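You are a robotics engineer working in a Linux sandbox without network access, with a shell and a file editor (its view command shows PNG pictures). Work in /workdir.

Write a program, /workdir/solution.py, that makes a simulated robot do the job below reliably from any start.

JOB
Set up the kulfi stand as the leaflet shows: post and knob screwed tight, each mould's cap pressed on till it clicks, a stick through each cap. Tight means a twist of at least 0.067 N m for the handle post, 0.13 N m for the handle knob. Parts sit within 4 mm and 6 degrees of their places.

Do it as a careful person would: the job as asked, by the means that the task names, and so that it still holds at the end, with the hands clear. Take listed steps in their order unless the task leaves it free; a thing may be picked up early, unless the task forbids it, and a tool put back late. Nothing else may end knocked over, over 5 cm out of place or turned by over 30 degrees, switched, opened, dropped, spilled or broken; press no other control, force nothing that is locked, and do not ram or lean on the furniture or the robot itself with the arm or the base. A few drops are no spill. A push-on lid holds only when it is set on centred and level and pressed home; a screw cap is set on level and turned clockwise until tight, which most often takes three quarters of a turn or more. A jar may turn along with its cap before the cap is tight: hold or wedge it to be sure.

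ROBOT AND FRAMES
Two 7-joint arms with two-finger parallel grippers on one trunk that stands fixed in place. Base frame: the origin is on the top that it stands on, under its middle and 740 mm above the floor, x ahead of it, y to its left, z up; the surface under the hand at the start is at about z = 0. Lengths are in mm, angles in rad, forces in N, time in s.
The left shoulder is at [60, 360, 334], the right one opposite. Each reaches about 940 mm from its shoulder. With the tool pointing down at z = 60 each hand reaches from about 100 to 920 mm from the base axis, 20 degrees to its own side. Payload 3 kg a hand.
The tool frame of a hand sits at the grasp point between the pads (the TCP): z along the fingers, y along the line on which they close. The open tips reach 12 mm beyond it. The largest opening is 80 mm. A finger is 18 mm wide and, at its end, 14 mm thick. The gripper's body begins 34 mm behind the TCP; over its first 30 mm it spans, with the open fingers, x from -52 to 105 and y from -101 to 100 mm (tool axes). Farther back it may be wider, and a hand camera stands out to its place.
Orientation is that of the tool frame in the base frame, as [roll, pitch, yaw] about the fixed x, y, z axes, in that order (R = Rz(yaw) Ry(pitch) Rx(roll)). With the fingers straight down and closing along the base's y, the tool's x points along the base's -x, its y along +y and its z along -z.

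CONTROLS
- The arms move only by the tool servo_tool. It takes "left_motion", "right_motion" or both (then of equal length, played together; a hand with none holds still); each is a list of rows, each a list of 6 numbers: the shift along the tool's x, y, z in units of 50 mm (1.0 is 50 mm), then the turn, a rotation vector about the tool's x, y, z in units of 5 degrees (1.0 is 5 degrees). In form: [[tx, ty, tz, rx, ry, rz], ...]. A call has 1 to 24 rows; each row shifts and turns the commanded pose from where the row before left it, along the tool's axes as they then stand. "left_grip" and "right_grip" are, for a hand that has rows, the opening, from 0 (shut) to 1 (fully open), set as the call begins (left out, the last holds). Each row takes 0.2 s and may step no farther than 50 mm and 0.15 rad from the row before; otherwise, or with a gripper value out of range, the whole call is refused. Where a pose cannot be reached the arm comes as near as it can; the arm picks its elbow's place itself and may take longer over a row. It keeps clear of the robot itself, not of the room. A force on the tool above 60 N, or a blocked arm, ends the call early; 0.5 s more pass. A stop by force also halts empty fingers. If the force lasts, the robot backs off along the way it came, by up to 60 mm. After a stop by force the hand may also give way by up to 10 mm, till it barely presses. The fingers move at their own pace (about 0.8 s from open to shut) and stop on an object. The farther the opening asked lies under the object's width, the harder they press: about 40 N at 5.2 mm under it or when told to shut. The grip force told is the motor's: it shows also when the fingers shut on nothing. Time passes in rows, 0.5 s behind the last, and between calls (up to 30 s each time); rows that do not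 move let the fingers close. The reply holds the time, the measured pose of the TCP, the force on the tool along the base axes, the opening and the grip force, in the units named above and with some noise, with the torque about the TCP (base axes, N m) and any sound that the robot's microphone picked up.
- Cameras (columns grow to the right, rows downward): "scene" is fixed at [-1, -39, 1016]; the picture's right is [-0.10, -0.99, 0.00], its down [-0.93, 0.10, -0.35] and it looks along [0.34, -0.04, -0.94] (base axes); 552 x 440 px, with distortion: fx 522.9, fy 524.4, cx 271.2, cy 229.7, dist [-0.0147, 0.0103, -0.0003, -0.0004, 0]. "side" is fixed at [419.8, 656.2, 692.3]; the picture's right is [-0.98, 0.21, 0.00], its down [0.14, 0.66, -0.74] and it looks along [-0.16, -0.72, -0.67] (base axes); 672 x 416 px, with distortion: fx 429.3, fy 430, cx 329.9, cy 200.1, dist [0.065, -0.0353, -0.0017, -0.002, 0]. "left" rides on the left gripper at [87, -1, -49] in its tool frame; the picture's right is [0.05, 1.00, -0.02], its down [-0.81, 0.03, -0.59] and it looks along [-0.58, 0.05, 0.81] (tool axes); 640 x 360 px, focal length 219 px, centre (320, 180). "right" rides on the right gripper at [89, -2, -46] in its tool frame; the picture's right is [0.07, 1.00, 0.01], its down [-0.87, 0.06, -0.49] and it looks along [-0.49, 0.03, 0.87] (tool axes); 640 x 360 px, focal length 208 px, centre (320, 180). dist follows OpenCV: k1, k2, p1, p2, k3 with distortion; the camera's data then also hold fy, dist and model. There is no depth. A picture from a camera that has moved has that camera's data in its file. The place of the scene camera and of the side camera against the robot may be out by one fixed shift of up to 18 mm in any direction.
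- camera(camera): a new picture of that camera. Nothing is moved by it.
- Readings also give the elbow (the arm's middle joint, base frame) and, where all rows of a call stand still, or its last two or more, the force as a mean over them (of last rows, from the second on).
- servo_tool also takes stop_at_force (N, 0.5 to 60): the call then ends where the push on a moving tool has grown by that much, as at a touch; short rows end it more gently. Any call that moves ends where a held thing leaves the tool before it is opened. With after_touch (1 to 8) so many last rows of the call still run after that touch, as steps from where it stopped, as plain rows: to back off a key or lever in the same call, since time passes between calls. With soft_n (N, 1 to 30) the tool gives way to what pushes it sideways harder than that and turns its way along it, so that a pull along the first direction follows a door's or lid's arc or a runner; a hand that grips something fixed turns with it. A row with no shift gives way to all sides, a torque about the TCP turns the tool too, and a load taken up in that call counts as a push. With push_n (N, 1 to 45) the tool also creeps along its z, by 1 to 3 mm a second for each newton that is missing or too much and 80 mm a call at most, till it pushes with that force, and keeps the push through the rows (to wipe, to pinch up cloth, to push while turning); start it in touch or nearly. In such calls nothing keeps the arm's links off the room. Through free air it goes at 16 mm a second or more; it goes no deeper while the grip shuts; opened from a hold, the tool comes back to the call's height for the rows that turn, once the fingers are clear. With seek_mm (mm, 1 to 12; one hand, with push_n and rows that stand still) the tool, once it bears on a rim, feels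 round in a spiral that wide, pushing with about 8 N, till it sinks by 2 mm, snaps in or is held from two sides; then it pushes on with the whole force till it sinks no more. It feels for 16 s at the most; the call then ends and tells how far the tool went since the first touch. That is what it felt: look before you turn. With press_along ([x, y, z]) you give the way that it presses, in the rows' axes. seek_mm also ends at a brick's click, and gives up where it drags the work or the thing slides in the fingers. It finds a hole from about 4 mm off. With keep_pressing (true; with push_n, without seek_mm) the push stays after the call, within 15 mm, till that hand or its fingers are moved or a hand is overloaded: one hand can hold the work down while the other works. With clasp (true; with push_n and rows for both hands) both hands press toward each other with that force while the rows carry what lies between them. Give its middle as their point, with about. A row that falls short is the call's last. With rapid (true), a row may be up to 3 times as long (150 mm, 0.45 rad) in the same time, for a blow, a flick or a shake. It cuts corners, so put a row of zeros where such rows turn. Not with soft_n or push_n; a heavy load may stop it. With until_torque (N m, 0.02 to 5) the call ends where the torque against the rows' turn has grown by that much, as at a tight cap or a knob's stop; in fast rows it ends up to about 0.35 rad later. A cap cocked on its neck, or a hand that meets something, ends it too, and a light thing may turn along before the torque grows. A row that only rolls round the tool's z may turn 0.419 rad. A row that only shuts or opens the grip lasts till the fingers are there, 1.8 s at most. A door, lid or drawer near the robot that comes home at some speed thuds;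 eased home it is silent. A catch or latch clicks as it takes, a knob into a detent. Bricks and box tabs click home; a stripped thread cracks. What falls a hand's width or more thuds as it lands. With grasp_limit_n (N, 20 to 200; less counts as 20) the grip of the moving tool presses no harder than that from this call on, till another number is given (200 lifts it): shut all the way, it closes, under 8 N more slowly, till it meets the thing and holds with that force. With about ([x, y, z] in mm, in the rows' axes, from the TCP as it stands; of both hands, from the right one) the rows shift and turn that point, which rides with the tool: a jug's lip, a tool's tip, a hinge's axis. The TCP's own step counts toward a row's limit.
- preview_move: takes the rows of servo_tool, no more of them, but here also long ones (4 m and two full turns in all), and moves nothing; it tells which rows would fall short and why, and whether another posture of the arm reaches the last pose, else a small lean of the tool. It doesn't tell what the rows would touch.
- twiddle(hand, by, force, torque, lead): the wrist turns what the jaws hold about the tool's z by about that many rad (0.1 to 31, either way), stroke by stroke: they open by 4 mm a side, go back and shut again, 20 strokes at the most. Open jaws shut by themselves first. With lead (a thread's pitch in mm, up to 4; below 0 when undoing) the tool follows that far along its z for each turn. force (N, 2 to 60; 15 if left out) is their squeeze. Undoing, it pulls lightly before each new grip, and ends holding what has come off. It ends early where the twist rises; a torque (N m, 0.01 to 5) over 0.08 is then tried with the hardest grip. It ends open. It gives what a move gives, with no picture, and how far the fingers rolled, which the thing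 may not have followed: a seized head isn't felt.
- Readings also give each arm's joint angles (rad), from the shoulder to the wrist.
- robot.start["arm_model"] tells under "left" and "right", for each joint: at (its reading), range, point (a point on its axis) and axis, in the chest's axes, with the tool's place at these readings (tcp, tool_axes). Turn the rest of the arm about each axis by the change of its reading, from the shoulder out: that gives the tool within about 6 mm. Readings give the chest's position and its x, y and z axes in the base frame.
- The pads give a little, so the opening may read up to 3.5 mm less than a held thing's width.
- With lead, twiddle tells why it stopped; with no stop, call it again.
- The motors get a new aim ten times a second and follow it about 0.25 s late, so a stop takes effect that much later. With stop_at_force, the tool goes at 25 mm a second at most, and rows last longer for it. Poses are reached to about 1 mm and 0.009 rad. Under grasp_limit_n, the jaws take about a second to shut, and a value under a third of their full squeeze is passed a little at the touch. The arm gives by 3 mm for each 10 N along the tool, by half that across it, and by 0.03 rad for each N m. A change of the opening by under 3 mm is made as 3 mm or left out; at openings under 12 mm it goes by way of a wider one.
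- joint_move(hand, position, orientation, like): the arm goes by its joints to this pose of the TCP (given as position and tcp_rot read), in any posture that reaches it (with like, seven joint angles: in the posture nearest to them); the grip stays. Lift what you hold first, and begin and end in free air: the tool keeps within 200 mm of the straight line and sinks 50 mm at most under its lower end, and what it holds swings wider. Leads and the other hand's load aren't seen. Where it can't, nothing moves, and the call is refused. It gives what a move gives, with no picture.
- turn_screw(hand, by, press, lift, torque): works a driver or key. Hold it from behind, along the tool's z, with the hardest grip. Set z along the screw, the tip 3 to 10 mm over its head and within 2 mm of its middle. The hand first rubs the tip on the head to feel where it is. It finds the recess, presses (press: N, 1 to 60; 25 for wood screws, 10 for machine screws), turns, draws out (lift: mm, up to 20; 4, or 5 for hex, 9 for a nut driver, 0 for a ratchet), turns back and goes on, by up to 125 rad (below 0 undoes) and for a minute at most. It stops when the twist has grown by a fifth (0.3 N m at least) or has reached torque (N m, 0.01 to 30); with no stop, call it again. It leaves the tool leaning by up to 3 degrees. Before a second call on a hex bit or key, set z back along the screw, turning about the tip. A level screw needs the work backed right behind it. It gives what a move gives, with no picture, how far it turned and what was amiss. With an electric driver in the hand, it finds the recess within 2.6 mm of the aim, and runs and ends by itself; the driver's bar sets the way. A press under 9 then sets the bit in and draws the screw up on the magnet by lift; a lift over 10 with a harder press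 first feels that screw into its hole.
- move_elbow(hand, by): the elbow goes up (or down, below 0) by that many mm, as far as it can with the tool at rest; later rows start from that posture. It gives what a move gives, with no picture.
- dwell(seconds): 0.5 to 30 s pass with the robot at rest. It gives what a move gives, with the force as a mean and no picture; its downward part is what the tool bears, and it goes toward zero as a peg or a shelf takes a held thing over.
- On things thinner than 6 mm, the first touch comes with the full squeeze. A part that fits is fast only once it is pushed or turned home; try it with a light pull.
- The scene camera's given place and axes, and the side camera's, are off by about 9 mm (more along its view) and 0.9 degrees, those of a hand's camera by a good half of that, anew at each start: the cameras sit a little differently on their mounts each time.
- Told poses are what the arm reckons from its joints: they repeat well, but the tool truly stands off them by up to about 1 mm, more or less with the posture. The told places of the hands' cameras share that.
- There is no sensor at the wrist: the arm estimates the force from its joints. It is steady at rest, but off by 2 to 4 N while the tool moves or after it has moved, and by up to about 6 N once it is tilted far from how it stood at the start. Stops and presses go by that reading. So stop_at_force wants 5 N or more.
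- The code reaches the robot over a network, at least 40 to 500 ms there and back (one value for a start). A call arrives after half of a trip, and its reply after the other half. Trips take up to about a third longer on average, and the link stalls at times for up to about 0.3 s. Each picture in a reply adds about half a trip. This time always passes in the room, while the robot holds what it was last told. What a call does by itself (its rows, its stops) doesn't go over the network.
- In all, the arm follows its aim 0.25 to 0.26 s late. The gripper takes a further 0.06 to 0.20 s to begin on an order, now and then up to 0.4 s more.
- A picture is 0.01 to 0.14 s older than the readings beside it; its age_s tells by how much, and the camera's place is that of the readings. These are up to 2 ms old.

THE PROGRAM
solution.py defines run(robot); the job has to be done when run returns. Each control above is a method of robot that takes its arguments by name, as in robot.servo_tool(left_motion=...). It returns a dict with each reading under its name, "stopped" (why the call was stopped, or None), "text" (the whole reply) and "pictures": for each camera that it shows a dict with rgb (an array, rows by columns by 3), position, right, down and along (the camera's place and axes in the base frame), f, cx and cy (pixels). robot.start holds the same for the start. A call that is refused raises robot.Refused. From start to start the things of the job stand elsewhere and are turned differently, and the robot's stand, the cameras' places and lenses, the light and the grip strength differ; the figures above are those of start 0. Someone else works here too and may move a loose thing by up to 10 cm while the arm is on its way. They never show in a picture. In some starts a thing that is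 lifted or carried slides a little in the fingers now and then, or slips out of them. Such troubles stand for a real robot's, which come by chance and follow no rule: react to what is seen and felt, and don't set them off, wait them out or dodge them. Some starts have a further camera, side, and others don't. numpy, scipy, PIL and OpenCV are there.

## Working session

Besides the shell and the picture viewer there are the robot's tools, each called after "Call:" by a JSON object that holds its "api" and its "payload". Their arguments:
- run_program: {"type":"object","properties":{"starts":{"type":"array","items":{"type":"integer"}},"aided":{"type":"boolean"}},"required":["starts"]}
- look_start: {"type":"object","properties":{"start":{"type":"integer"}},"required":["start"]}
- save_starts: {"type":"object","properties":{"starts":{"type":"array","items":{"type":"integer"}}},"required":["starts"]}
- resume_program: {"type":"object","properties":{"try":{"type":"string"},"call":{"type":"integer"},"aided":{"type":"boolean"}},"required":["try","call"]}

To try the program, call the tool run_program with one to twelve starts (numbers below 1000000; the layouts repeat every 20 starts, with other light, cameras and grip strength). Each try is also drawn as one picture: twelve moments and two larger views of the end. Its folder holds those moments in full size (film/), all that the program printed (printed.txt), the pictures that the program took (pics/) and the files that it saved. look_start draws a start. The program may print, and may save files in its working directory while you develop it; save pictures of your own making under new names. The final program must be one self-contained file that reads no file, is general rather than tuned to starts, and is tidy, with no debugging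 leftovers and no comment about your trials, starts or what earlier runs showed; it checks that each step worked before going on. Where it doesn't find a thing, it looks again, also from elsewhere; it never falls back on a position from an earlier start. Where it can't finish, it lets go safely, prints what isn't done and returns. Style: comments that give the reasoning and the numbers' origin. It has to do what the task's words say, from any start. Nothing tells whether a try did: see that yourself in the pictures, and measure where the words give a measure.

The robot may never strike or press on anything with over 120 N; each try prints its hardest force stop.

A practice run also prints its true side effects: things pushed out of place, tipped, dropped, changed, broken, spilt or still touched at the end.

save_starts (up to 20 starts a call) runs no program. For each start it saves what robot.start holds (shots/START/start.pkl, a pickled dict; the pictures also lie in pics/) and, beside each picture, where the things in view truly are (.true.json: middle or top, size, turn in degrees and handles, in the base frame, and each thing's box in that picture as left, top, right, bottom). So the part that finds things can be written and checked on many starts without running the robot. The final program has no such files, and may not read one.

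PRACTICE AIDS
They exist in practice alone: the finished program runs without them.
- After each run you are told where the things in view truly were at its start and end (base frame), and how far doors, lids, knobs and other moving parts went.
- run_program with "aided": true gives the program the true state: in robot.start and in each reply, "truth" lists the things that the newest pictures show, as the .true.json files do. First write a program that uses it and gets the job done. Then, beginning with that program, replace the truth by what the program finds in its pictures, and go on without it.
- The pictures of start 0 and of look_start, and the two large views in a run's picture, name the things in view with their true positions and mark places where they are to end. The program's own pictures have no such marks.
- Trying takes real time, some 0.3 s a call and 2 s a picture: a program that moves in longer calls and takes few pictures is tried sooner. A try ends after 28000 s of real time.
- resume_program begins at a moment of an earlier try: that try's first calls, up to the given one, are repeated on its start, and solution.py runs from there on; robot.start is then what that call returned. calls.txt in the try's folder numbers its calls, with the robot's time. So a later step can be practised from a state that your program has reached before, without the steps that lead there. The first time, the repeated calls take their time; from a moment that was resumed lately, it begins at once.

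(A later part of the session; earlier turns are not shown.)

```bash
cd /workdir/dev; wc p1_motion.py p2_vision.py p3_job.py; cat p3_job.py | head -c 29000
```

```text
   595   3883  32247 p1_motion.py
   374   2691  20522 p2_vision.py
  1008   6902  56755 p3_job.py
  1977  13476 109524 total


# ---- the job -------------------------------------------------------------------------------

# Heights at the kit's middle size. `grip`: of the TCP over the part's foot; `side_grips`: the same
# for a fallen part. `entry` and `home`: of its foot over the counter, where it can first touch the
# stand and where it belongs. `lean` is the one preferred; it takes the hand's body away from the knob.
Handling = namedtuple("Handling", "count grip side_grips entry home lean")
HANDLING = {POST: Handling(1, 66, (66, 45), 67, 56, 0.0), KNOB: Handling(1, 21, (17,), 142, 132, 0.0),
            MOULD: Handling(6, 82, (78,), 56, 8.5, 0.45), CAP: Handling(6, 13, (4,), 93.5, 85, 0.45),
            STICK: Handling(6, 120, (118, 100, 82, 48, 30, 12), 103, 12.3, 0.3)}
Grasp = namedtuple("Grasp", "cost placings posture pose")  # with no posture, the arm is upright
TIGHT = {POST: 0.067, KNOB: 0.13}   # N m, from the task
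LOOSE_FIT = {POST: 5.5, KNOB: 3.0}  # how far they slip over their studs before the thread takes
# Where to try a hole, as (ahead, aside) of the aim. A stick finds it from 2 off, and can swing
# between the pads. A mould taken from the side lies flat on one pad, which puts its foot 10 aside.
PROBES = {STICK: ((0, 0), (3, 0), (-3, 0), (0, 3), (0, -3), (6, 0), (-6, 0), (9, 0), (-9, 0)),
          MOULD: ((0, 0), (0, 9), (0, -9), (9, 0), (-9, 0))}
SLIDE = 30                          # the most that a stick can slide in the fingers and still be held
BOARD = 8                           # thickness of the boards that most parts stand on
LEANS = (-0.55, -0.45, -0.3, -0.15, 0.0, 0.1, 0.2, 0.3, 0.45, 0.6, 0.7, 0.8, 0.9, 1.0, 1.15)
YAWS = np.radians(np.arange(0, 360, 2.5))
ASKEW = np.linspace(-0.7, 0.7, 7)   # yaws from a fallen part's axis at which it can be gripped
UTMOST = -1.1, 1.7                  # leans at which a fallen part can be held upright
EYE, SIGHT = np.array([88, 0, -47]), 0.45  # a hand's camera, and the angle from the tool's z of its picture's upper middle
ROLLS = np.linspace(-2.7, 2.7, 15)  # of the forearm, for parts in tight places
# Views (turn from the arm's bearing, lean, distance) so unlike that they show how a camera sits.
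CALIBRATION_VIEWS = ((0, 0.6, 210), (1.3, 0.25, 210), (0, 0, 220), (-1.3, 0.35, 210), (-2.5, 0.25, 210), (-1, 0.45, 290))


class Job:
    def __init__(self, robot):
        self.robot, self.room = robot, Room()
        self.arms = self.left, self.right = Arm(robot, "left", self.room), Arm(robot, "right", self.room)
        self.left.other, self.right.other = self.right, self.left
        self.working, self.scale = self.left, np.ones(1)
        self.stand = Part(STAND, np.zeros(3), self.scale)
        self.loose = []    # parts seen on the counter
        self.fitted = {}   # parts on the stand, by (kind, seat)
        self.plans = {}    # placings already worked out
        self.failures = [] # (arm, rolled, place) of attempts to take a part that have failed
        self.searched = {} # how many parts of a kind were missing after the last full search
        self.fruitless = 0 # full searches in a row that found no part to go on with
        self.bumps = []    # columns where the fingers met something that the pictures didn't show
        self.tried = []    # poses chosen for the part at hand; another attempt keeps away from them
        self.mishaps = {}  # where a part of a kind was last lost
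        self.placed = None # (arm, seat, pose) of a part that has been set down but not checked yet
        self.undone = [f"{kind.name} {number + 1}" if handling.count > 1 else kind.name
                       for kind, handling in HANDLING.items() for number in range(handling.count)]

    @property
    def counter(self):
        return self.stand.position[2]

    def level(self, height):
        return self.counter + self.scale[0] * height

    def free_seats(self, kind):
        return [seat for seat in range(HANDLING[kind].count) if (kind, seat) not in self.fitted]

    def travel_height(self, arm):
        """Hand and load pass 15 over the knob, which at 157 is the highest thing of the kit."""
        hanging = np.linalg.norm(arm.held.place[:3]) + SLIDE / 2 if arm.held else 0
        leans = [arm.pose[4]] + ([np.clip(upright_lean(arm.held), *UTMOST)] if arm.held else [])
        return self.level(157) + max(hanging, 18, *(droop(lean)[1] for lean in leans)) + 15

    def obstacles(self, but=None):
        parts = [part for part in (self.stand, *self.loose, *self.fitted.values()) if part is not but]
        # An arm's base is a pillar on a wider foot that reaches back; a cloth lies in the corner.
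        fixed = [[arm.base[0] - back, arm.base[1], *size] for arm in self.arms for back, *size in ((0, 76, 400), (45, 95, 160))]
        fixed += MAST + [[*self.room.place(330, -460)[:2], 100, 60]]
        return [column for part in parts for column in part.columns()] + fixed + self.bumps

    # ---- looking ---------------------------------------------------------------------------

    def use(self, arm, point):
        """Makes way for this arm to work at the point, once the stand is found and with it the walls."""
        if self.stand.likeness:
            self.working = arm.other
            self.park(arm.other, point)
        self.working = arm

    def park(self, arm, point):
        """Takes the whole arm 460 from the stand and the point; nearer, the robot keeps the other hand off them."""
        def distance(poses):
            return sum(np.min([span(arm.base + share * (poses[..., :3] - arm.base) - place) + 150 * (1 - share)
                               for share in (0.33, 0.66, 1)], 0).clip(max=460) for place in (self.stand.position, point))
        poses = np.array([[*(arm.base + reach * unit(yaw))[:2], 300, yaw, 0.2] for reach in range(240, 600, 50)
                          for yaw in arm.side * np.arange(-0.6, 1.3, 0.2)])
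        poses = poses[arm.upright(poses)[1] > 0]
        if distance(arm.pose) < distance(poses).max() - 25:
            self.reach_any(arm, poses[np.argsort(0.02 * span(poses - arm.pose) - distance(poses))])

    def reach_any(self, arm, poses):
        """Goes to the first of the poses that it can; if none will do from here, from the open."""
        for again in (False, True) if len(poses) else ():
            if again:
                arm.cornered = True
                self.get_clear(arm)
            for pose, in spaced([(pose,) for pose in poses], 45):
                try:
                    return arm.travel(pose, self.travel_height(arm), None if arm.held else 80)
                except NoWay:
                    continue
        raise NoWay(f"the {arm.name} arm has no way there")

    def view(self, arm):
        """A picture in which the load, if there is one, is measured and then blanked out."""
        view, part = arm.view(), arm.held
        if part:
            if part.kind in (MOULD, CAP) and not part.fallen:
                # Between the pads it can slide along x and z and swing about y.
                fit([view], [part], [(part.place, [2, 0.5, 2, 0.005, 0.03, 0.005])], (10, 4, 2))
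            view.hide(part.rims(2))
        return view

    def look(self, arm, point, eye, earlier=(), turns=(-1.6, -0.8, 0, 0.8, 1.6), leans=(0, 0.3, 0.55)):
        """A picture with the point in its upper middle, clear of the fingers, from as near the
        wanted `eye` as the arm can go and not from where `earlier` ones were taken; or None."""
        self.use(arm, point)
        eyes = grid(eye, 240, 30)
        poses = np.concatenate([np.c_[eyes, arm.bearing(eyes) + arm.side * turn, np.full(len(eyes), lean)]
                                for turn in turns for lean in leans])
        axes = tool_axes(poses)
        poses[:, :3] -= axes @ EYE
        poses[:, 2] = np.maximum(poses[:, 2], self.travel_height(arm))
        eyes = poses[:, :3] + axes @ EYE
        x, y, z = np.einsum("ni,nij->jn", point - eyes, axes)
        down, aside = np.arctan2(-x, z) - SIGHT, y / np.hypot(x, z)
        costs = span(eyes - eye) + 500 * down ** 2 + 100 * aside ** 2
        costs += 15 * np.abs(poses[:, 3] - arm.bearing(poses)) + 10 * np.abs(poses[:, 3] - arm.pose[3])
        for view in earlier:
            costs += 3 * np.maximum(80 - span(eyes - view.eye), 0)
        order = np.argsort(costs)
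        # Behind the gap between its base and the mast, an arm has no room to turn round.
        poses = poses[order[((np.abs(down) < 0.35) & (np.abs(aside) < 0.7) & (arm.side * arm.bearing(poses) > -1.65))[order]]]
        try:
            self.reach_any(arm, poses[arm.upright(poses)[1] > 3])
        except NoWay:
            return None
        return self.view(arm)

    def look_round(self, arm, point, eyes=((-80, 75), (-80, -75), (45, 0))):
        """The eyes lie ahead and left of the point. Sticks stand in a row from left to right,
        and would hide each other from an eye in line with it."""
        views = []
        for ahead, left in eyes:
            view = self.look(arm, point, point * [1, 1, 0] + self.room.axes @ [ahead, left, 290], views)
            views += [view] if view else []
        return views

    def find_stand(self):
        """A wide search ahead of the robot, and a second picture from above what it has found. The
        left hand does it: the right arm starts near the side wall, whose place isn't known yet."""
        start = self.robot.start["pictures"]
        yaw = counter_heading([View(start[name], np.zeros(6)) for name in ("scene", "left", "right")])
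        self.room.anchor(np.array([260.0, 0, 0]), yaw)
        for left in (0, 200, -200):
            seen = Part(STAND, [290, left, -5], self.scale)
            for reach, step, turns, sizes in ((240, 4, 8, 5), (45, 3, 12, 6)):
                view = self.look(self.left, seen.position + 50 * UP, seen.position + 280 * UP) or self.left.view()
                seen = find_empty_stand(view, grid(seen.position, reach, step), np.arange(turns) * np.pi / 3 / turns,
                                        np.linspace(0.9, 1.1, sizes), 0.85 * step)
            if seen.likeness > STAND.least and self.room.gap(seen.position) > 0:
                self.stand.place[:], self.scale[:], self.stand.likeness = seen.place, seen.scale, seen.likeness
                return self.room.anchor(seen.position * [1, 1, 0], yaw)
        raise Trouble("the stand was not found")

    def calibrate(self, arm):
        """A hand's camera sits some 5 mm and half a degree off its told place. Things that stand
        still must stay put whichever way the hand is turned, and that gives the correction."""
        stand, mount_spread = self.stand, [6, 6, 6, 0.01, 0.01, 0.01]
        arm.mount[:] = 0
        hub, views, matches = stand.at(50 * UP), [], []
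        for turn, lean, distance in CALIBRATION_VIEWS:
            back = -tool_axes(np.array([0, 0, 0, arm.bearing(hub) + arm.side * turn, lean - SIGHT]))[:, 2]
            view = self.look(arm, hub, hub + distance * back, turns=[turn], leans=[lean])
            seen = view and find_empty_stand(view, grid(stand.position, 32, 2), stand.place[5] + np.linspace(-0.06, 0.06, 4),
                                             self.scale + np.linspace(-0.06, 0.06, 7), 2)
            if seen and seen.likeness > 0.7 * STAND.least:
                fit([view], [seen], [(seen.place, [3, 3, 10, 0, 0, 0.03])], (3, 2))
                views.append(view)
                matches.append(match(view, seen, 2)._replace(part=stand))
        if len(views) < 4:
            raise Trouble("the stand shows in too few pictures")
        free = [(arm.mount, mount_spread), (stand.place, [20, 20, 10, 0, 0, 0.1]), (self.scale, 0.05)]
        adjust(matches, [(array, array.copy(), spread) for array, spread in free], 2)
        if max(np.median(np.abs(misfit(found))) for found in matches) > 2:
            raise Trouble("the pictures of the stand don't agree")
        # Highlights wander on the stand; the plain edges of moulds and caps make it exact.
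        side = self.room.place(0, arm.side * 240) + self.counter * UP
        more = views + self.look_round(arm, side, ((-90, 95), (-90, -95), (80, 0)))
        self.note(more, side, 480, (MOULD, CAP))
        marks, self.loose = self.loose, []
        fit(more, marks if len(marks) > 3 else marks + [stand], [(arm.mount, mount_spread)]
            + [(part.place, [5, 5, 5, 0.05 * (part.kind is CAP), 0.05 * (part.kind is CAP), 0]) for part in marks], (3, 2, 2))
        fit(views, [stand], free[1:], (4, 2, 2))

    def get_bearings(self):
        self.find_stand()
        self.calibrate(self.right)
        self.calibrate(self.left)

    def wanted(self, kind):
        """How many parts of this kind should still be on the counter."""
        return len(self.free_seats(kind)) - sum(arm.held.kind is kind for arm in self.arms if arm.held)

    def ground(self, middle, reach, step, heights):
        """Places where a part may stand. The leaflet shows printed parts, and the robot has round
        things of its own, so these are left out."""
        feet = grid([*middle[:2], self.counter], reach, step, heights)
        taken = [self.stand.columns()[0]] + [[*arm.base[:2], 85, 400] for arm in self.arms]
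        return feet[(self.room.gap(feet) > 0) & (gap_to_columns(feet, taken) > 0)]

    def note(self, views, middle, reach, kinds=tuple(HANDLING)):
        """Renews what is known of the loose parts round this place."""
        for kind in kinds:
            # A stick only stands in a socket on its board.
            feet = self.ground(middle, reach, 2.5, (BOARD,) if kind is STICK else (0, BOARD))
            self.renew(kind, spot(views, kind, self.scale, feet) if self.wanted(kind) else [], views)

    def renew(self, kind, parts, views):
        """A poorer sighting doesn't replace a better one, and only a good look shows that a part is gone."""
        for old in (part for part in self.loose if part.kind is kind):
            same = [new for new in parts if span(new.middle - old.middle) < 12 + 0.3 * kind.height * (old.fallen and new.fallen)]
            if same and same[0].likeness > (0.85 if same[0].fallen == old.fallen else 1) * old.likeness:
                continue
            if in_sight(views, old) < 1.9 or still_there(views, old):
                parts = [part for part in parts if part not in same] + [old]
        parts.sort(key=lambda part: -part.likeness)
        self.loose = [part for part in self.loose if part.kind is not kind] + parts[:self.wanted(kind)]

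    def note_fallen(self, kind, views, middle, reach):
        """Looks for a part that has fallen: on the counter, the boards, the stand's base, rings or moulds."""
        on_stand = grid(self.stand.position, 90, 3.5, self.scale[0] * np.array([7, 54, 90, 97]))
        ground = np.r_[self.ground(middle, reach, 2.5, (0, BOARD)), on_stand[span(on_stand - middle) < reach]]
        # A stick never comes to rest on its end, nor a cap on its side.
        parts = spot(views, kind, self.scale, ground) if kind is not STICK else []
        parts += [spot_fallen(views, kind, self.scale, ground)] if kind is not CAP else []
        known = [part for part in (*self.loose, *self.fitted.values()) if part.kind is kind and not part.fallen and kind is not KNOB]
        for part in parts:
            # What lies far from where the part was lost is more likely to be something else.
            part.likeness -= span(part.middle - self.mishaps.get(kind, part.middle)) / 3000
        parts = [part for part in parts if part.likeness > part.look.least
                 and all(np.linalg.norm(part.middle - other.middle) > 15 for other in known)]
        best = sorted(parts, key=lambda part: -part.likeness)[:1]
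        self.renew(kind, best[:], views)
        return best

    def survey(self, arm, middle):
        views = self.look_round(arm, middle)
        if len(views) < 2:
            views += self.look_round(arm.other, middle)
        if len(views) < 2:
            raise Trouble("neither hand can look there")
        self.note(views, middle, 230)
        return views

    def search(self, kind):
        """Looks over the counter, patch by patch, till all parts of this kind are plainly seen. A part
        that the last search left missing waits till no other is to be had."""
        def missing():
            return self.wanted(kind) - sum(part.kind is kind and part.likeness > part.look.least + 0.1 for part in self.loose)

        def survey(middle):
            return self.survey(self.left if (middle - self.room.origin) @ self.room.axes[:, 1] > 0 else self.right, middle)

        side = -1 if kind in (CAP, STICK) else 1
        patches = [self.room.place(ahead, side * left) + UP * kind.height / 2 for left in (250, 420, 60, -250, -420)
                   for ahead in ((-40, -190, 110) if kind in TIGHT else (110, -40, -190))]
        if kind in self.mishaps:
            patches = sorted([self.mishaps[kind], *patches], key=lambda patch: span(patch - self.mishaps[kind]))
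        to_be_had = any(part.kind is kind and len(self.failed_at(part)) < 4 for part in self.loose)
        for middle in patches:
            if missing() <= to_be_had * self.searched.get(kind, 0) or self.fruitless == 3:
                return
            try:
                views = survey(middle := middle + 40 * self.fruitless * unit(2 * self.fruitless))
                if missing() and (kind in self.mishaps or kind in self.searched):
                    for part in self.note_fallen(kind, views, middle, 200):
                        self.note_fallen(kind, survey(part.middle), part.middle, 60)
            except Trouble:
                self.recover()
        self.searched[kind] = missing()
        self.fruitless = 0 if any(part.kind is kind for part in self.loose) else self.fruitless + 1

    def marks(self):
        """What shows of the stand and of the parts on it."""
        tops = [self.fitted.get((CAP, seat)) or self.fitted.get((MOULD, seat)) for seat in range(6)]
        tops = [part for part in tops if part]
        return tops if len(tops) > 2 else tops + [self.stand]

    def track_stand(self, views):
        """Finds the stand anew, and tells how far its seats have moved."""
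        stand, before, place = self.stand, self.stand.at(SEATS), self.stand.place.copy()
        shown = [mark for mark in self.marks() if in_sight(views, mark) > 0.6]
        for marks, reach, step, turns in ((shown if len(shown) > 1 else self.marks(), 4, 2, range(-30, 30, 2)),
                                          (self.marks(), 130, 3.5, range(-44, 45, 4))):
            if views and align(views, stand, marks, grid(place[:3], reach, step), place[5] + np.radians(turns)) > 1:
                fit(views, self.marks(), [(stand.place, [3, 3, 0, 0, 0, 0.05])], (4, 2, 2))
                return span(stand.at(SEATS) - before).max()
        stand.place[:] = place
        raise Trouble("the stand is not to be seen")

    def inspect(self, arm, eyes=((-10, 55), (-10, -55))):
        views = self.look_round(arm, self.stand.at(70 * UP), eyes)
        self.track_stand(views)
        return views

    # ---- planning --------------------------------------------------------------------------

    def seat_foot(self, kind, seat):
        """Where the part's foot belongs, in the stand's axes: on the axis of what it goes onto."""
        under = self.fitted.get(({CAP: MOULD, STICK: CAP}.get(kind), seat))
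        middle = under.place if under else self.scale * SEATS[seat] * (kind is MOULD)
        return np.array([*middle[:2], self.scale[0] * HANDLING[kind].home])

    def stances(self, arm, point, lean, opening, columns, lift, sweep=0.0, yaws=YAWS[::3]):
        """Poses at the point, of all these yaws that the arm and the things around allow, and their costs."""
        turns = np.sort((wrap(yaws - arm.bearing(point)) + [[-2 * np.pi], [0], [2 * np.pi]]).ravel())
        turns = turns[np.abs(turns) < 3.7]
        poses = np.array([[*point, arm.bearing(point) + turn, lean] for turn in turns])
        joints, slack = arm.upright(poses)
        good = (slack > 0) & (arm.gap_to_things(joints, columns) > 0)
        for moved in (shifted(poses, up=lift / 2), shifted(poses, up=lift), shifted(poses, turn=-sweep)):
            if good.any() and (moved != poses).any():
                good[good] = arm.upright(moved[good])[1] > 0
        poses, turns, joints = poses[good], turns[good], joints[good]
        gaps = clearance(poses, opening, columns)
        costs = self.risk(poses, gaps) + 0.5 * np.abs(turns - sweep / 2) + 3 * joints[:, 4] ** 2
        return poses[gaps > 0], costs[gaps > 0]

    def rolled_stances(self, arm, point, lean, opening, columns, yaws):
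        """The same with the forearm rolled, which is only worth it where all else is awkward; and their joint angles."""
        poses = np.array([[*point, yaw, lean] for yaw in yaws])
        gaps = clearance(poses, opening, columns)
        poses, gaps = (np.repeat(values[gaps > 0], len(ROLLS), 0) for values in (poses, gaps))
        if not len(poses):
            return poses, gaps, []
        joints, slack = arm.rolled(poses, np.resize(ROLLS, len(poses)))
        poses, good = arm.on_lap(poses, joints), (slack > 0) & (arm.gap_to_things(joints, columns) > 15)
        return poses[good], (self.risk(poses, gaps) + 30 - np.minimum(slack, 20) / 2)[good], joints[good]

    def risk(self, poses, gaps):
        """Room for the hand counts, up to 9 mm of it, and so does being like a pose that has failed."""
        alike = [np.abs((poses - pose) / [20, 20, 40, 0.4, 0.12]).max(1) < 1 for pose in self.tried]
        return 0.5 * np.maximum(9 - gaps, 0) ** 2 + 8 * sum(alike)

    def can_reach(self, arm, pose, lift, opening, columns):
        hover = arm.hover(pose, lift)
        for route in arm.ways_to(hover, self.travel_height(arm)):
            way = np.r_[route, line(hover, pose, 12)]
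            if not keeps_clear(way, opening, columns):
                break
            if arm.may_follow(way):
                return True
            if arm.may_follow(route):
                break
        return False

    def placings(self, arm, kind, lean):
        """(cost, seat, pose) for setting such a part on the stand, the cheapest first."""
        key = arm, kind, lean, len(self.loose), len(self.fitted), len(self.tried), self.stand.place.tobytes()
        if key in self.plans:
            return self.plans[key]
        options, width = [], self.scale[0] * kind.width
        for seat in self.free_seats(kind):
            foot = self.stand.position + self.stand.axes @ self.seat_foot(kind, seat)
            poses, costs = self.stances(arm, foot + self.grip_height(kind, lean) * UP, lean, release_opening(width),
                                        self.obstacles(), self.level(165) - foot[2], 0.9 * (kind in TIGHT))
            options += [(cost, seat, pose) for cost, pose in zip(costs, poses)]
        self.plans[key] = cheapest_first(options)
        return self.plans[key]

    def choose_seat(self, arm, kind, options):
        """Of the seats that are fairly easy to serve, the one nearest the arm's base comes first:
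        it leaves the fewest stances, and its neighbours would take some of those away."""
        def urgency(option):
            return option[0] + 0.08 * span(option[2][:3] - arm.base)
        for _, seat, pose in spaced(sorted(options, key=urgency)):
            if self.can_reach(arm, pose, 30, release_opening(self.scale[0] * kind.width), self.obstacles()):
                return seat, pose
        return None

    def highest_grip(self, kind, lean):
        """The fingertips have to reach 7 down the part's wall."""
        return self.scale[0] * kind.high - 7 + 12 * np.cos(lean) + 9 * abs(np.sin(lean))

    def grip_height(self, kind, lean):
        """A tall part is held more surely up to 10 deeper, as far as the hand's body stays 9 over its
        top. The fingertips always stay 2 over the part's foot, and the rest of the hand 4."""
        grip, top = self.scale[0] * HANDLING[kind].grip, self.scale[0] * kind.height
        deep = np.clip(top + 9 + droop(lean)[1], grip - 10, grip)
        return max(grip if kind in (KNOB, CAP) else deep, *(droop(lean) + [2, 4]))

    def holds_on(self, part, rolled):
        """The places to grip the part, as (TCP, lean, yaws, lean that then holds it upright, cost)."""
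        kind, axis = part.kind, part.axes[:, 2]
        for lean in LEANS:
            if part.fallen:
                # The wrist leans along its axis, one way or the other; jaws that are askew turn it as they shut.
                for grip, way in product(HANDLING[kind].side_grips, (1, -1)):
                    point = part.at(grip * UP)
                    point[2] = max(point[2], max(part.rims()[:, 2].min(), self.counter) + 3 + droop(lean)[0])
                    from_top = kind.height - grip
                    upright = wrap(lean - way * np.arccos(axis[2]))
                    if kind is STICK and grip < from_top:
                        from_top, upright = grip, wrap(upright + np.pi)
                    if point[2] - droop(lean)[1] > self.counter + BOARD + 3:
                        yield point, lean, heading(way * axis) + ASKEW, upright, 0.15 * from_top + 25 * abs(upright - 0.3)
            elif self.grip_height(kind, lean) < self.highest_grip(kind, lean):
                # Low parts lie between tall ones, so their yaws are tried finely.
                yaws = YAWS[::2 if rolled else 1 if kind in (KNOB, CAP) else 3]
                yield part.position + self.grip_height(kind, lean) * axis, lean, yaws, lean, 6 * abs(lean - HANDLING[kind].lean)

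    def grasps(self, arm, part, columns, rolled, views=()):
        """Unlike ways to take the part, the cheapest first."""
        options, opening = [], grasp_opening(part)
        for point, lean, yaws, upright, extra in self.holds_on(part, rolled):
            if rolled:
                poses, costs, postures = self.rolled_stances(arm, point, lean, opening, columns, yaws)
            else:
                # Tall parts have to come straight up out of their sockets.
                poses, costs = self.stances(arm, point, lean, opening, columns, 0 if is_low(part) else 28, yaws=yaws)
                postures = [None] * len(poses)
            if len(poses):
                placings = None if needs_righting(part, upright) else self.placings(arm, part.kind, round(upright, 2))
                costs += extra + 80 * np.abs(tool_axes(poses)[:, :, 1] @ part.axes[:, 2])
                costs += 0.7 * placings[0][0] if placings else 45 + 25 * (placings is None)
                if is_low(part) and views:
                    costs += 25 * darkness_beside(views, part, poses)
                options += [Grasp(cost, placings, posture, pose) for cost, posture, pose in zip(costs, postures, poses)]
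        return spaced(cheapest_first(options))

    def failed_at(self, part):
        return [(arm, rolled) for arm, rolled, place in self.failures if span(place - part.middle) < 8]

    def choose_part(self, kind):
        """The arm, whether it rolls its forearm, and the part. The most awkward part goes first, while
        there are seats to choose from; one that has failed goes last."""
        choices = []
        for part in (part for part in self.loose if part.kind is kind):
            failed = self.failed_at(part)
            near = min(self.arms, key=lambda arm: span(part.position - arm.base) + 150 * (arm is not self.working))
            ways, columns = [], self.obstacles(but=part)
            # The far arm and rolled postures are only worked out where all before them cost over `worth`.
            for arm, rolled, extra, worth in ((near, False, 0, 0), (near.other, False, 8, 20),
                                              (near, True, 0, 28), (near.other, True, 0, 28)):
                if all(way[0] > worth for way in ways):
                    ways += [(grasp.cost + extra + 12 * failed.count((arm, rolled)), arm, rolled)
                             for grasp in self.grasps(arm, part, columns, rolled)[:1]]
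            if ways:
                cost, arm, rolled = cheapest_first(ways)[0]
                choices.append((100 * (len(failed) // 2) + 5 * (arm is not self.working) - cost, arm, rolled, part))
        if not choices:
            raise Trouble(f"no {kind.name} was found that a hand can get at")
        return cheapest_first(choices)[0][1:]

    def way_from_stand(self, part, pose):
        """The shift that draws a low part, gripped at this pose, out from under the stand's rings.
        Lifted there, it would take a mould up with it."""
        columns, middle = np.array(part.columns()), self.stand.position
        innermost = columns[span(columns[:, :3] - middle).argmin(), :3]
        shifts = np.arange(0, 130, 5)[:, None] * unit(heading(pose[:3] - innermost + 0.05 * (innermost - middle)))
        overlaps = gap_to_columns(middle - shifts, columns) < self.scale[0] * (SEATS[0, 0] + CAP.radius + 1)
        return shifts[overlaps.a
```

```bash
cd /workdir/dev; tail -c +28900 p3_job.py
```

```text
 - shifts, columns) < self.scale[0] * (SEATS[0, 0] + CAP.radius + 1)
        return shifts[overlaps.argmin() if is_low(part) and span(pose[:3] - middle) > self.stand.width / 2 else 0]

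    def way_in(self, arm, grasp, part, columns):
        """For a rolled posture: the pose in the open to start from, the joint angles to swing through,
        and the poses from there to just over the part. () for an upright one; None if there is no way."""
        opening, lift = grasp_opening(part), hover_height(part, grasp.pose)
        out = shifted(grasp.pose, self.way_from_stand(part, grasp.pose))
        if (out != grasp.pose).any() and clearance(np.r_[line(grasp.pose, out, 8), line(out, shifted(out, up=lift), 8)],
                                                   part.width, columns).min() < 0:
            return None
        if grasp.posture is None:
            return () if self.can_reach(arm, grasp.pose, lift, opening, columns) else None
        hover = arm.hover(grasp.pose, lift)
        postures = arm.follow(grasp.posture, line(grasp.pose, hover, 10))
        if postures is None or not keeps_clear([hover, grasp.pose], opening, columns):
            return None
        poses, joints = arm.retreat(postures[-1], hover, arm.free_space(postures[-1], self.obstacles(), opening))
        # With each attempt that fails, a tighter swing is worth asking for.
        if arm.crowding(joints[None])[0] > 10 * len(self.failed_at(part)) or \
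                any("no clear posture" in arm.objection(pose[None]) for pose in (grasp.pose, *poses[:10:3])):
            return None
        found = arm.way_out(joints, arm.free_space(joints, self.obstacles(), opening), self.travel_height(arm))
        if found and self.can_reach(arm, found[1], 0, opening, columns):
            return found[1], found[0][::-1], poses[::-1]
        return None

    def sockets(self, views, middle, reach):
        """Columns for the boards' empty holders."""
        feet = grid([*middle[:2], self.level(BOARD)], reach, 2.5)
        return [socket.columns()[0] for kind in SOCKETS for socket in spot(views, kind, self.scale, feet)]

    def choose_grasp(self, arm, rolled, part, views):
        """The best pose to take the part that also suits a free seat, and the way in; or None."""
        columns, unfit = self.obstacles(but=part), set()
        if is_low(part):
            # A dark knob looks like a socket itself.
            columns += [socket for socket in self.sockets(views, part.middle, 140 + 60 * part.fallen)
                        if span(socket[:3] - part.middle) > part.width / 2 + 3]
        for grasp in self.grasps(arm, part, columns, rolled, views):
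            if id(grasp.placings) not in unfit and (way := self.way_in(arm, grasp, part, columns)) is not None:
                if grasp.placings is None or self.choose_seat(arm, part.kind, grasp.placings):
                    return grasp.pose, way
                unfit.add(id(grasp.placings))
        if not unfit:
            self.failures += self.failures[-1:] * 2
            raise Trouble(f"the {arm.name} hand can't get at a {part.kind.name} that way")
        return None

    # ---- handling --------------------------------------------------------------------------

    def nearest(self, kind, point):
        parts = [part for part in self.loose if part.kind is kind and span(part.middle - point) < 60]
        if not parts:
            raise Trouble(f"a {kind.name} is no longer where it was")
        return min(parts, key=lambda part: span(part.middle - point))

    def take(self, kind):
        """Picks up a part of this kind, once the tall things that stand round it are known."""
        self.search(STICK if kind in (CAP, STICK) else MOULD)
        self.search(kind)
        arm, rolled, part = self.choose_part(kind)
        self.failures.append((arm, rolled, part.middle))
        views = self.survey(arm, part.middle)
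        if part.fallen or kind is KNOB and kind in self.mishaps:
            self.note_fallen(kind, views, part.middle, 60)
        part = self.nearest(kind, part.middle)
        self.use(arm, part.position)
        pose, way = self.choose_grasp(arm, rolled, part, views) or self.turn_stand(arm, kind)
        self.tried.append(pose)
        expected, hover = part.middle, arm.hover(pose, hover_height(part, pose))
        arm.travel(way[0] if way else hover, self.travel_height(arm), grasp_opening(part))
        if way:
            if not (arm.swing(way[1]) and arm.may_follow(np.r_[way[2], line(hover, pose, 10)], np.pi)):
                raise NoWay(f"the {arm.name} arm can't roll its forearm there")
            arm.play(way[2])

        # A last look from just above it: someone may have moved it while the hand was on its way.
        # If a new survey has found it in the same place again, it only shows badly from here.
        view = arm.view()
        if still_there([view], part):
            refine(views + [view], part)
        elif len(self.failed_at(part)) < 2:
            raise Trouble(f"a {kind.name} is no longer where it was")
        pose, hover = shifted([pose, hover], part.middle - expected)
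        arm.settle(hover)
        self.seize(arm, part, pose)
        out = self.way_from_stand(part, pose)
        if out.any():
            arm.move(shifted(arm.pose, up=5))
            arm.move(shifted(arm.pose, out, up=5), 8)
        arm.move(shifted(hover, out) if is_low(part) else shifted(arm.pose, up=28), 12)
        return arm

    def seize(self, arm, part, pose):
        """Comes down to the pose and grips the part."""
        kind = part.kind
        # A finger may land on the board beside a part; 2.5 of its wall are still enough for a grip.
        short = min(BOARD, part.position[2] + self.highest_grip(kind, pose[4]) + 4.5 - pose[2])
        way = np.r_[line(arm.aim, pose, 6), [pose]]
        if part.fallen:
            short = min(BOARD, part.width / 2)
        if part.fallen and kind is STICK:
            # It is so thin that the fingertips have to go down till they touch what it lies on.
            way = line(arm.aim, shifted(pose, up=-7), 2)
        if arm.feel(way) and arm.pose[2] > pose[2] + short:
            self.bumps += [[*(arm.position + side * arm.axes[:, 1] * (arm.opening / 2 + 7))[:2], 7, arm.pose[2] - 8]
                           for side in (-1, 1)]
            raise Trouble(f"the hand met something beside a {kind.name}")
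        arm.grip(0)
        if not holds(arm, part.width):
            raise Trouble(f"the grip missed a {kind.name}")
        self.loose.remove(part)
        if kind is STICK and (arm.position - part.middle) @ part.axes[:, 2] < 0:
            part = part.reversed()
        arm.held, arm.source, self.bumps = part.held_by(arm), arm.pose, []
        # The flat pads centre the part between them and square it to their faces.
        foot, axis = arm.held.place[:3], arm.held.rest_axes[:, 2]
        arm.held.rest_axes = tool_axes(np.array([0, 0, 0, 0, upright_lean(arm.held)])).T
        foot[:] = (foot + foot @ axis * (arm.held.rest_axes[:, 2] - axis)) * [1, 0, 1]

    def get_clear(self, arm):
        arm.break_out(self.obstacles(), self.travel_height(arm))
        arm.rise(self.travel_height(arm))

    def bring(self, arm, again):
        """Carries the load to just over a free seat; returns the seat and the pose that seats it."""
        part, kind = arm.held, arm.held.kind
        self.get_clear(arm)
        # A hand that leans far sees too little of the stand as it comes down, so it looks first;
        # a mould that is held from the side would hide it even then.
        look_first = again or part.fallen or not -0.25 < upright_lean(part) < 0.75
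        if look_first:
            self.inspect(arm.other if part.fallen and kind is MOULD else arm)
        self.use(arm, self.stand.position)
        seat, pose = self.choose_seat(arm, kind, self.placings(arm, kind, upright_lean(part))) or self.turn_stand(arm, kind)
        self.tried.append(pose)

        def seated():
            home = np.array([0, 0, 0, pose[3], upright_lean(part)])
            foot = self.stand.position + self.stand.axes @ self.seat_foot(kind, seat)
            return shifted(home, foot - tool_axes(home) @ part.place[:3])

        def check():
            view, known = self.view(arm), self.stand.place.copy()
            if not look_first and self.track_stand([view]) > (7 if self.stand in self.marks() else 3):
                raise Trouble("the stand has been moved")
            if self.stand in self.marks():
                # One slanting picture of the bare, shiny stand is worth less than two from above.
                self.stand.place[:] = known

        high = shifted(seated(), up=self.level(163) - self.level(HANDLING[kind].home))
        arm.travel(high, self.travel_height(arm))
        arm.straighten()
        check()
        over = self.scale[0] * (HANDLING[kind].entry - HANDLING[kind].home)
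        over += (SLIDE - 4) * (kind is STICK)
        arm.move(shifted(seated(), up=over + 14), 25, rest=1)
        check()
        arm.settle(shifted(seated(), up=over + 8))
        return seat, seated()

    def lower(self, arm, home, beyond):
        """Goes down till something bears, the last 6 mm slowly; tells how far over `home` that was."""
        slow = shifted(home, up=6)
        way = line(slow, shifted(home, up=-beyond), 2)
        if not arm.feel(np.r_[line(arm.aim, slow, 5), way] if arm.aim[2] > slow[2] else way):
            raise Trouble("the hand met nothing where the stand should be")
        return arm.pose[2] - home[2]

    def let_go(self, arm):
        """Opens only a little, for the neighbours stand close, and draws straight up."""
        arm.grip(release_opening(max(arm.opening, arm.held.width if arm.held else 0)))
        arm.held = None
        arm.move(shifted(arm.pose, up=45), 15)

    def put_back(self, arm):
        """Sets the load, if there is one, back where it came from."""
        if arm.held:
            self.use(arm, arm.source[:3])
            arm.travel(arm.hover(arm.source, 30 + SLIDE), self.travel_height(arm))
            arm.settle(shifted(arm.source, up=28))
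            arm.feel(line(arm.aim, shifted(arm.source, up=-3), 5))
            self.loose.append(arm.held.held_by(None))
            self.let_go(arm)

    def set_upright(self, arm):
        """Stands a badly held part on a bare place, from where it can be taken like any other."""
        part, middle = arm.held, self.room.place(-20, 190 * arm.side)
        self.get_clear(arm)
        self.search(MOULD)
        self.search(STICK)
        views = self.survey(arm, middle)
        self.use(arm, middle)
        columns = self.obstacles() + self.sockets(views, middle, 300)
        feet = self.ground(middle, 230, 15, (0,))
        feet = feet[is_bare(views, feet) & (gap_to_columns(feet, columns) > 40)]
        feet = feet[np.argsort(-gap_to_columns(feet, columns))]
        # A low part rights itself from a slant. A tall one would topple; it is rather laid down as it was.
        upright = upright_lean(part)
        leans = [np.clip(upright, -0.55, most) for most in (UTMOST[1], 1.3, 1.0)] if part.kind in (KNOB, CAP) else \
            [upright] * int(UTMOST[0] < upright < UTMOST[1]) + [arm.source[4]]
        for lean in leans[::-1] if part.kind is KNOB else leans:
            depth = -((part.rims() - arm.position) @ arm.axes @ tool_axes(np.array([0, 0, 0, 0, lean]))[2]).min()
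            height = max(depth, *(droop(lean) + [0, 3]))
            options = [option for foot in feet[::len(feet) // 20 + 1] for option in zip(
                *self.stances(arm, foot + height * UP, lean, part.width + 20, columns, 45)[::-1])]
            for _, pose in spaced(cheapest_first(options)):
                if self.can_reach(arm, pose, 45, part.width + 20, columns):
                    self.tried.append(pose)
                    arm.travel(shifted(pose, up=45), self.travel_height(arm))
                    arm.feel(line(arm.aim, shifted(pose, up=-6), 3))
                    self.mishaps[part.kind], self.placed = pose[:3] * [1, 1, 0], None
                    arm.grip(part.width + 20)
                    return self.let_go(arm)
        raise Trouble(f"there is no bare place for a {part.kind.name}")

    def start_thread(self, arm, home):
        """Slips post or knob over its stud and gives it a first turn, so that it stays there."""
        kind = arm.held.kind
        stud_top = self.scale[0] * (HANDLING[kind].entry - HANDLING[kind].home)
        slipped = shifted(home, up=stud_top - self.scale[0] * LOOSE_FIT[kind])
        enough, heights = 0.6 * LOOSE_FIT[kind], []
        sideways = tool_axes(home)[:, 1]
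        for shift in [0, 5 * sideways, 0, *(2 * unit(np.arange(6) * np.pi / 3))]:
            if heights:
                arm.move(shifted(arm.pose, up=10))
                arm.settle(shifted(slipped, shift, up=arm.pose[2] - slipped[2]))
            heights.append(self.lower(arm, shifted(slipped, shift), 16))
            # If it has slid in the fingers, a touch beside the hole tells where the stud's top is.
            if heights[-1] < (LOOSE_FIT[kind] if len(heights) < 3 else heights[1]) - enough:
                arm.move(shifted(arm.pose, up=-2, turn=-0.9), turn=0.08, pressing=True)
                arm.move(shifted(arm.aim, up=2))
                return self.let_go(arm)
        raise Trouble(f"the {kind.name} did not find its stud")

    def press_home(self, arm):
        """Pushes on till the cap clicks, which may take 42 N. Each mm of the arm's give adds about
        3 N; it also gives to the side, which the aim makes up for."""
        touch, rest = arm.pose, arm.push
        while arm.push - rest < 46 and touch[2] - arm.aim[2] < 24:
            step = 4 if arm.push - rest < 30 else 2
            arm.move(shifted(arm.aim, (touch - arm.pose)[:3] * [1, 1, 0], up=-step), 2, rest=2, pressing=True)
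            if "snap" in arm.heard:
                break
        arm.move(shifted(touch, up=min(arm.pose[2] - touch[2], 0)), 4)

    def set_cap(self, arm, home):
        if self.lower(arm, home, 14) > 7:
            raise Trouble("a cap met the mould's rim")
        self.press_home(arm)
        self.let_go(arm)

    def click_cap(self, arm, cap, home):
        """A cap that was too stiff for the pads' friction, or slid out of them, hasn't clicked yet;
        the shut fingertips then push on its boss."""
        boss = np.array([*cap.at(CAP.height * UP) + droop(home[4])[0] * UP, *home[3:]])
        for _ in range(2):
            if "snap" not in arm.heard:
                arm.travel(shifted(boss, up=30), self.travel_height(arm), 0)
                arm.settle(shifted(boss, up=20))
                self.lower(arm, boss, 10)
                self.press_home(arm)
                arm.move(shifted(boss, up=30), 8)
        if "snap" not in arm.heard:
            print("A cap was pressed with over 42 N, but no click was heard.")

    def insert(self, arm, home):
        """Lowers a mould or stick into its hole; where it meets the rim, it is tried round about.
        Once it is half way in, it sinks the rest of the way by itself."""
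        kind = arm.held.kind
        entry = self.scale[0] * (HANDLING[kind].entry - HANDLING[kind].home)
        end = max(-3, self.level(HANDLING[kind].entry) + droop(home[4])[0] + 2 - home[2])
        for ahead, aside in PROBES[kind]:
            pose = shifted(home, ahead * unit(home[3]) + aside * tool_axes(home)[:, 1])
            if ahead or aside:
                arm.move(shifted(arm.pose, up=12))
                arm.settle(shifted(pose, up=arm.pose[2] - pose[2]))
            inside = shifted(pose, up=min(entry - 6, arm.pose[2] - pose[2]))
            deep = shifted(pose if kind is STICK else home, up=end)
            arm.feel(np.r_[line(arm.aim, inside, 2.5), line(inside, deep, 5)])
            if arm.pose[2] < home[2] + entry / 2:
                return self.let_go(arm)
        raise Trouble(f"a {kind.name} did not go in")

    def place(self, kind):
        """Takes a part of this kind, unless a hand still holds one, and sets it on the stand."""
        holder = next((arm for arm in self.arms if arm.held), None)
        arm = holder or self.take(kind)
        if needs_righting(arm.held, upright_lean(arm.held)) or arm.held.misses == 2:
            self.set_upright(arm)
            raise Trouble(f"a {kind.name} has to be taken anew")
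        seat, home = self.bring(arm, bool(holder))
        self.placed, arm.heard = (arm, seat, home), ""
        arm.held.misses += 1
        if kind in TIGHT:
            self.start_thread(arm, home)
        elif kind is CAP:
            self.set_cap(arm, home)
        else:
            self.insert(arm, home)

    def confirm(self, kind, arm, seat):
        """Sees that the part sits where it belongs; unless that is plain, from other sides as well."""
        foot = self.seat_foot(kind, seat)
        for eyes, least in ((((-10, 55), (-10, -55)), 0.55), (((70, 40), (-80, 0), (50, -60)), 0.6 * kind.least)):
            part = self.fitted[kind, seat] = Part(STICK_END if kind is STICK else kind, foot, self.scale, self.stand)
            views = self.inspect(arm, eyes)
            if kind in TIGHT:
                return self.tighten(kind)
            refine(views, part, 2)
            if part.likeness > least and np.linalg.norm(part.place[:3] - foot) < 6:
                return True
        return False

    def add(self, kind):
        """Puts one more part of this kind on the stand; a new attempt goes on where the last one ended."""
        if not self.placed or self.placed[0].held:
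            self.place(kind)
        arm, seat, home = self.placed
        if not self.confirm(kind, arm, seat):
            del self.fitted[kind, seat]
            self.mishaps[kind], self.placed = self.stand.position, None
            raise Trouble(f"a {kind.name} is not in its place")
        if kind is CAP:
            self.click_cap(arm, self.fitted[kind, seat], home)
        self.tried, self.placed = [], None
        self.undone.pop(0)

    # ---- screwing --------------------------------------------------------------------------

    def over_handle(self, kind):
        """Brings a free hand, open and upright, round post or knob. Returns the arm, the pose from
        which it can turn farthest clockwise, and how far that is."""
        for arm in sorted((arm for arm in self.arms if not arm.held), key=lambda arm: arm is not self.working):
            point = self.stand.at(UP * (HANDLING[kind].home + HANDLING[kind].grip + 2))
            yaws = self.stances(arm, point, 0.0, 50, self.obstacles(self.fitted[kind, 0]), 60)[0][:, 3]
            yaws = max(np.split(yaws, np.flatnonzero(np.diff(yaws) > 0.2) + 1), key=len)[1:-1]
            if len(yaws) < 12:
                continue
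            if arm is not self.working:
                self.inspect(arm)
            pose = np.array([*self.stand.position[:2], point[2], yaws[-1], 0])
            arm.travel(shifted(pose, up=50), self.travel_height(arm), self.scale[0] * kind.width + 16)
            arm.settle(shifted(pose, up=45))
            if arm.feel(np.r_[line(arm.aim, pose, 6), [pose]]):
                raise Trouble(f"the fingers met the {kind.name}")
            for stroke in np.arange(min(yaws[-1] - yaws[0], 4.7), 0.6, -0.6):
                if not arm.objection(line(pose, shifted(pose, up=-8, turn=-stroke), turn=0.2)):
                    arm.settle(pose, pressing=False)
                    arm.aim, arm.aim_axes = pose, tool_axes(pose)
                    return arm, pose, stroke
            arm.move(shifted(pose, up=50))
        raise NoWay(f"no hand can turn the {kind.name}")

    def tighten(self, kind):
        """Screws the part down in strokes; False if it isn't on its stud. Left alone the stand spins
        along at under 0.1 N m, so the hand also presses it on the counter: 6 mm of the arm's give
        are 15 N, which hold about 0.4 N m. That it slips beyond this spares the thread."""
        arm, pose, stroke = self.over_handle(kind)
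        width, depth, turned = self.scale[0] * kind.width, 6, 0.0

        def turn(by, pace, **stop):
            """One stroke. The twist read after letting go is the reading's own offset."""
            arm.grip(0, pressing=True)
            if not holds(arm, width):
                raise Trouble(f"the grip missed the {kind.name}")
            arm.move(shifted(pose, up=-depth), 4, pressing=True)
            stopped = arm.move(shifted(pose, up=-depth, turn=-by), turn=pace, pressing=True, **stop)
            twist, yaw = arm.twist, arm.aim[3]
            arm.move(shifted(arm.aim, up=pose[2] - arm.aim[2]), 8, pressing=True)
            arm.grip(width + 12, pressing=True)
            twist -= arm.twist
            arm.move(np.array([*pose[:3], yaw, 0]), pressing=True)
            arm.move(pose, turn=0.38, pressing=True)
            return stopped, twist, pose[3] - yaw

        def is_tight():
            """Short, slow strokes. One twist is read to about 0.07 N m, so each has to exceed what is
            asked, and together they have to do so by four times that."""
            excess = 0.0
            while excess < 0.3:
                over = turn(0.3, 0.03)[1] - TIGHT[kind]
                if over < 0.02:
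                    return False
                excess += over
            return True

        arm.grip(0, pressing=True)
        if arm.opening < width / 2:
            return False
        # Either thread takes about seven turns at the most.
        while turned < 12 * 2 * np.pi:
            stopped, twist, by = turn(stroke, 0.2, until_torque=0.3)
            turned += max(by, 2)
            if stopped or twist > 0.15:
                if is_tight():
                    arm.move(shifted(pose, up=50))
                    self.inspect(arm)
                    return True
                depth = min(depth + 1.5, 12)
            if abs(arm.joints[2]) > 0.8:
                # The elbow has crept sideways with the strokes.
                arm.move(shifted(pose, up=50))
                self.get_clear(arm)
                arm, pose, stroke = self.over_handle(kind)
        raise Trouble(f"the {kind.name} does not get tight")

    def turn_stand(self, server, kind):
        """Turns the stand by its knob till a free seat is on that arm's outer side, where every
        lean suits it, and ends the attempt. Clockwise keeps the knob tight."""
        if kind not in TIGHT:
            seats = heading(self.stand.at(SEATS[self.free_seats(kind)]) - self.stand.position)
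            angle = np.min((seats - server.bearing(self.stand.position) - 1.2 * server.side - 0.5) % (2 * np.pi)) + 0.5
            try:
                arm, pose, stroke = self.over_handle(KNOB)
            except NoWay:
                self.put_back(server)
                arm, pose, stroke = self.over_handle(KNOB)
            turned = shifted(pose, turn=-min(stroke, angle))
            arm.grip(0, pressing=True)
            arm.move(turned, turn=0.1, rest=1, pressing=True)
            self.stand.place[5] += turned[3] - pose[3]
            self.let_go(arm)
            self.inspect(arm)
        raise Trouble("no free seat was within reach")

    # ---- the whole -------------------------------------------------------------------------

    def recover(self):
        """Gets the working hand up into free air, with its load if it still has it."""
        arm = self.working
        arm.relax()
        if arm.held and not holds(arm, arm.held.width):
            self.mishaps[arm.held.kind], arm.held = arm.position * [1, 1, 0], None
        if not arm.held and arm.squeeze > 5:
            arm.grip(release_opening(arm.opening))
        self.get_clear(arm)

    def persist(self, step, *arguments, attempts=10):
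        """Tries the step till it works; False if it doesn't."""
        for attempt in range(attempts):
            try:
                if attempt:
                    self.recover()
                step(*arguments)
                return True
            except (Trouble, self.robot.Refused) as trouble:
                print(f"Setback: {trouble}")
                self.working.cornered |= isinstance(trouble, NoWay)
        return False

    def assemble(self):
        """The leaflet's steps in its order."""
        return self.persist(self.get_bearings, attempts=4) and \
            all(self.persist(self.add, kind) for kind, handling in HANDLING.items() for _ in range(handling.count))

    def withdraw(self):
        """Takes the hands away, empty."""
        for arm in self.arms:
            self.put_back(arm)
        self.park(self.working, self.stand.position)


def grasp_opening(part):
    """The jaws pass 6 from each side; round a fallen part they need room to be askew."""
    return min(1.3 * part.width + 23, 80) if part.fallen else part.width + 12


def release_opening(width):
    """Under 12 mm the gripper opens by way of a wider opening."""
    return max(width + 6, 14)


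def is_low(part):
    return part.fallen or part.kind in (KNOB, CAP)


def needs_righting(part, upright):
    """Only moulds and sticks go in so easily that a grip from the side will do."""
    return part.fallen and not (part.kind in (MOULD, STICK) and UTMOST[0] < upright < UTMOST[1])


def hover_height(part, pose):
    """How far over the grasping pose the fingertips are 10 clear of the part, and of any sockets
    that it may have fallen between."""
    return np.max(part.columns(), 0)[3] - pose[2] + 22 + part.fallen * max(36 - part.width, 0)


def holds(arm, width):
    """The pads give by up to 3.5, and a mould is narrower below its rim."""
    return 0.85 * width - 3.5 < arm.opening < width + 3


def still_there(views, part):
    return likeness(views, part, grid(part.position, 2, 1)).max() > 0.7 * part.look.least


def upright_lean(held):
    """The lean at which the hand holds this load upright."""
    axis = held.holder.axes.T @ held.axes[:, 2]
    return np.arctan2(axis[0], -axis[2])


def spaced(options, apart=20, most=24):
    """The first options (..., pose) that aren't nearly the same as one before them."""
    kept = []
    for option in options:
        if all(np.abs((option[-1] - other[-1]) / [apart, apart, apart, 0.2, 0.05]).max() > 1 for other in kept):
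            kept.append(option)
            if len(kept) == most:
                break
    return kept


def colours_at(views, points):
    """Mean colours of points on the ground; masked where no picture shows them."""
    return np.ma.masked_invalid([view.colour(view.pixels(points)) for view in views]).mean(0)


def is_bare(views, feet):
    """Whether all within 45 of each place is of one colour, as far as the wood's grain allows."""
    colours = colours_at(views, feet[:, None] + grid(0, 45, 7.5))
    return (colours.min(1) / colours.max(1)).min(1).filled(0) * (colours.count((1, 2)) == colours[0].size) > 0.65


def darkness_beside(views, part, poses):
    """How much darker than the rest of its surroundings it is where the fingers would come down.
    What is in their way down there is dark: the edge of a board or base plate, an empty socket."""
    def ground(yaws):
        patch = np.array([[x, y * (part.width / 2 + out)] for x in (-12, 0, 12) for y in (-1, 1) for out in (7, 15, 22)])
        middle = np.array([*poses[0, :2], part.rims()[:, 2].min()])
        colours = colours_at(views, middle + patch[:, :1] * unit(yaws)[:, None] + patch[:, 1:] * unit(yaws + np.pi / 2)[:, None])
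        return colours.filled(colours.mean())
    pale = np.percentile(ground(np.arange(12) * np.pi / 12), 75, axis=(0, 1))
    return np.clip(2.5 * (0.85 - (ground(poses[:, 3]) / pale).min(-1)), 0, 1).mean(1)


def run(robot):
    job = Job(robot)
    if not job.assemble():
        print("Not done:", ", ".join(job.undone))
        job.persist(job.recover, attempts=2)
    job.persist(job.withdraw, attempts=3)
```

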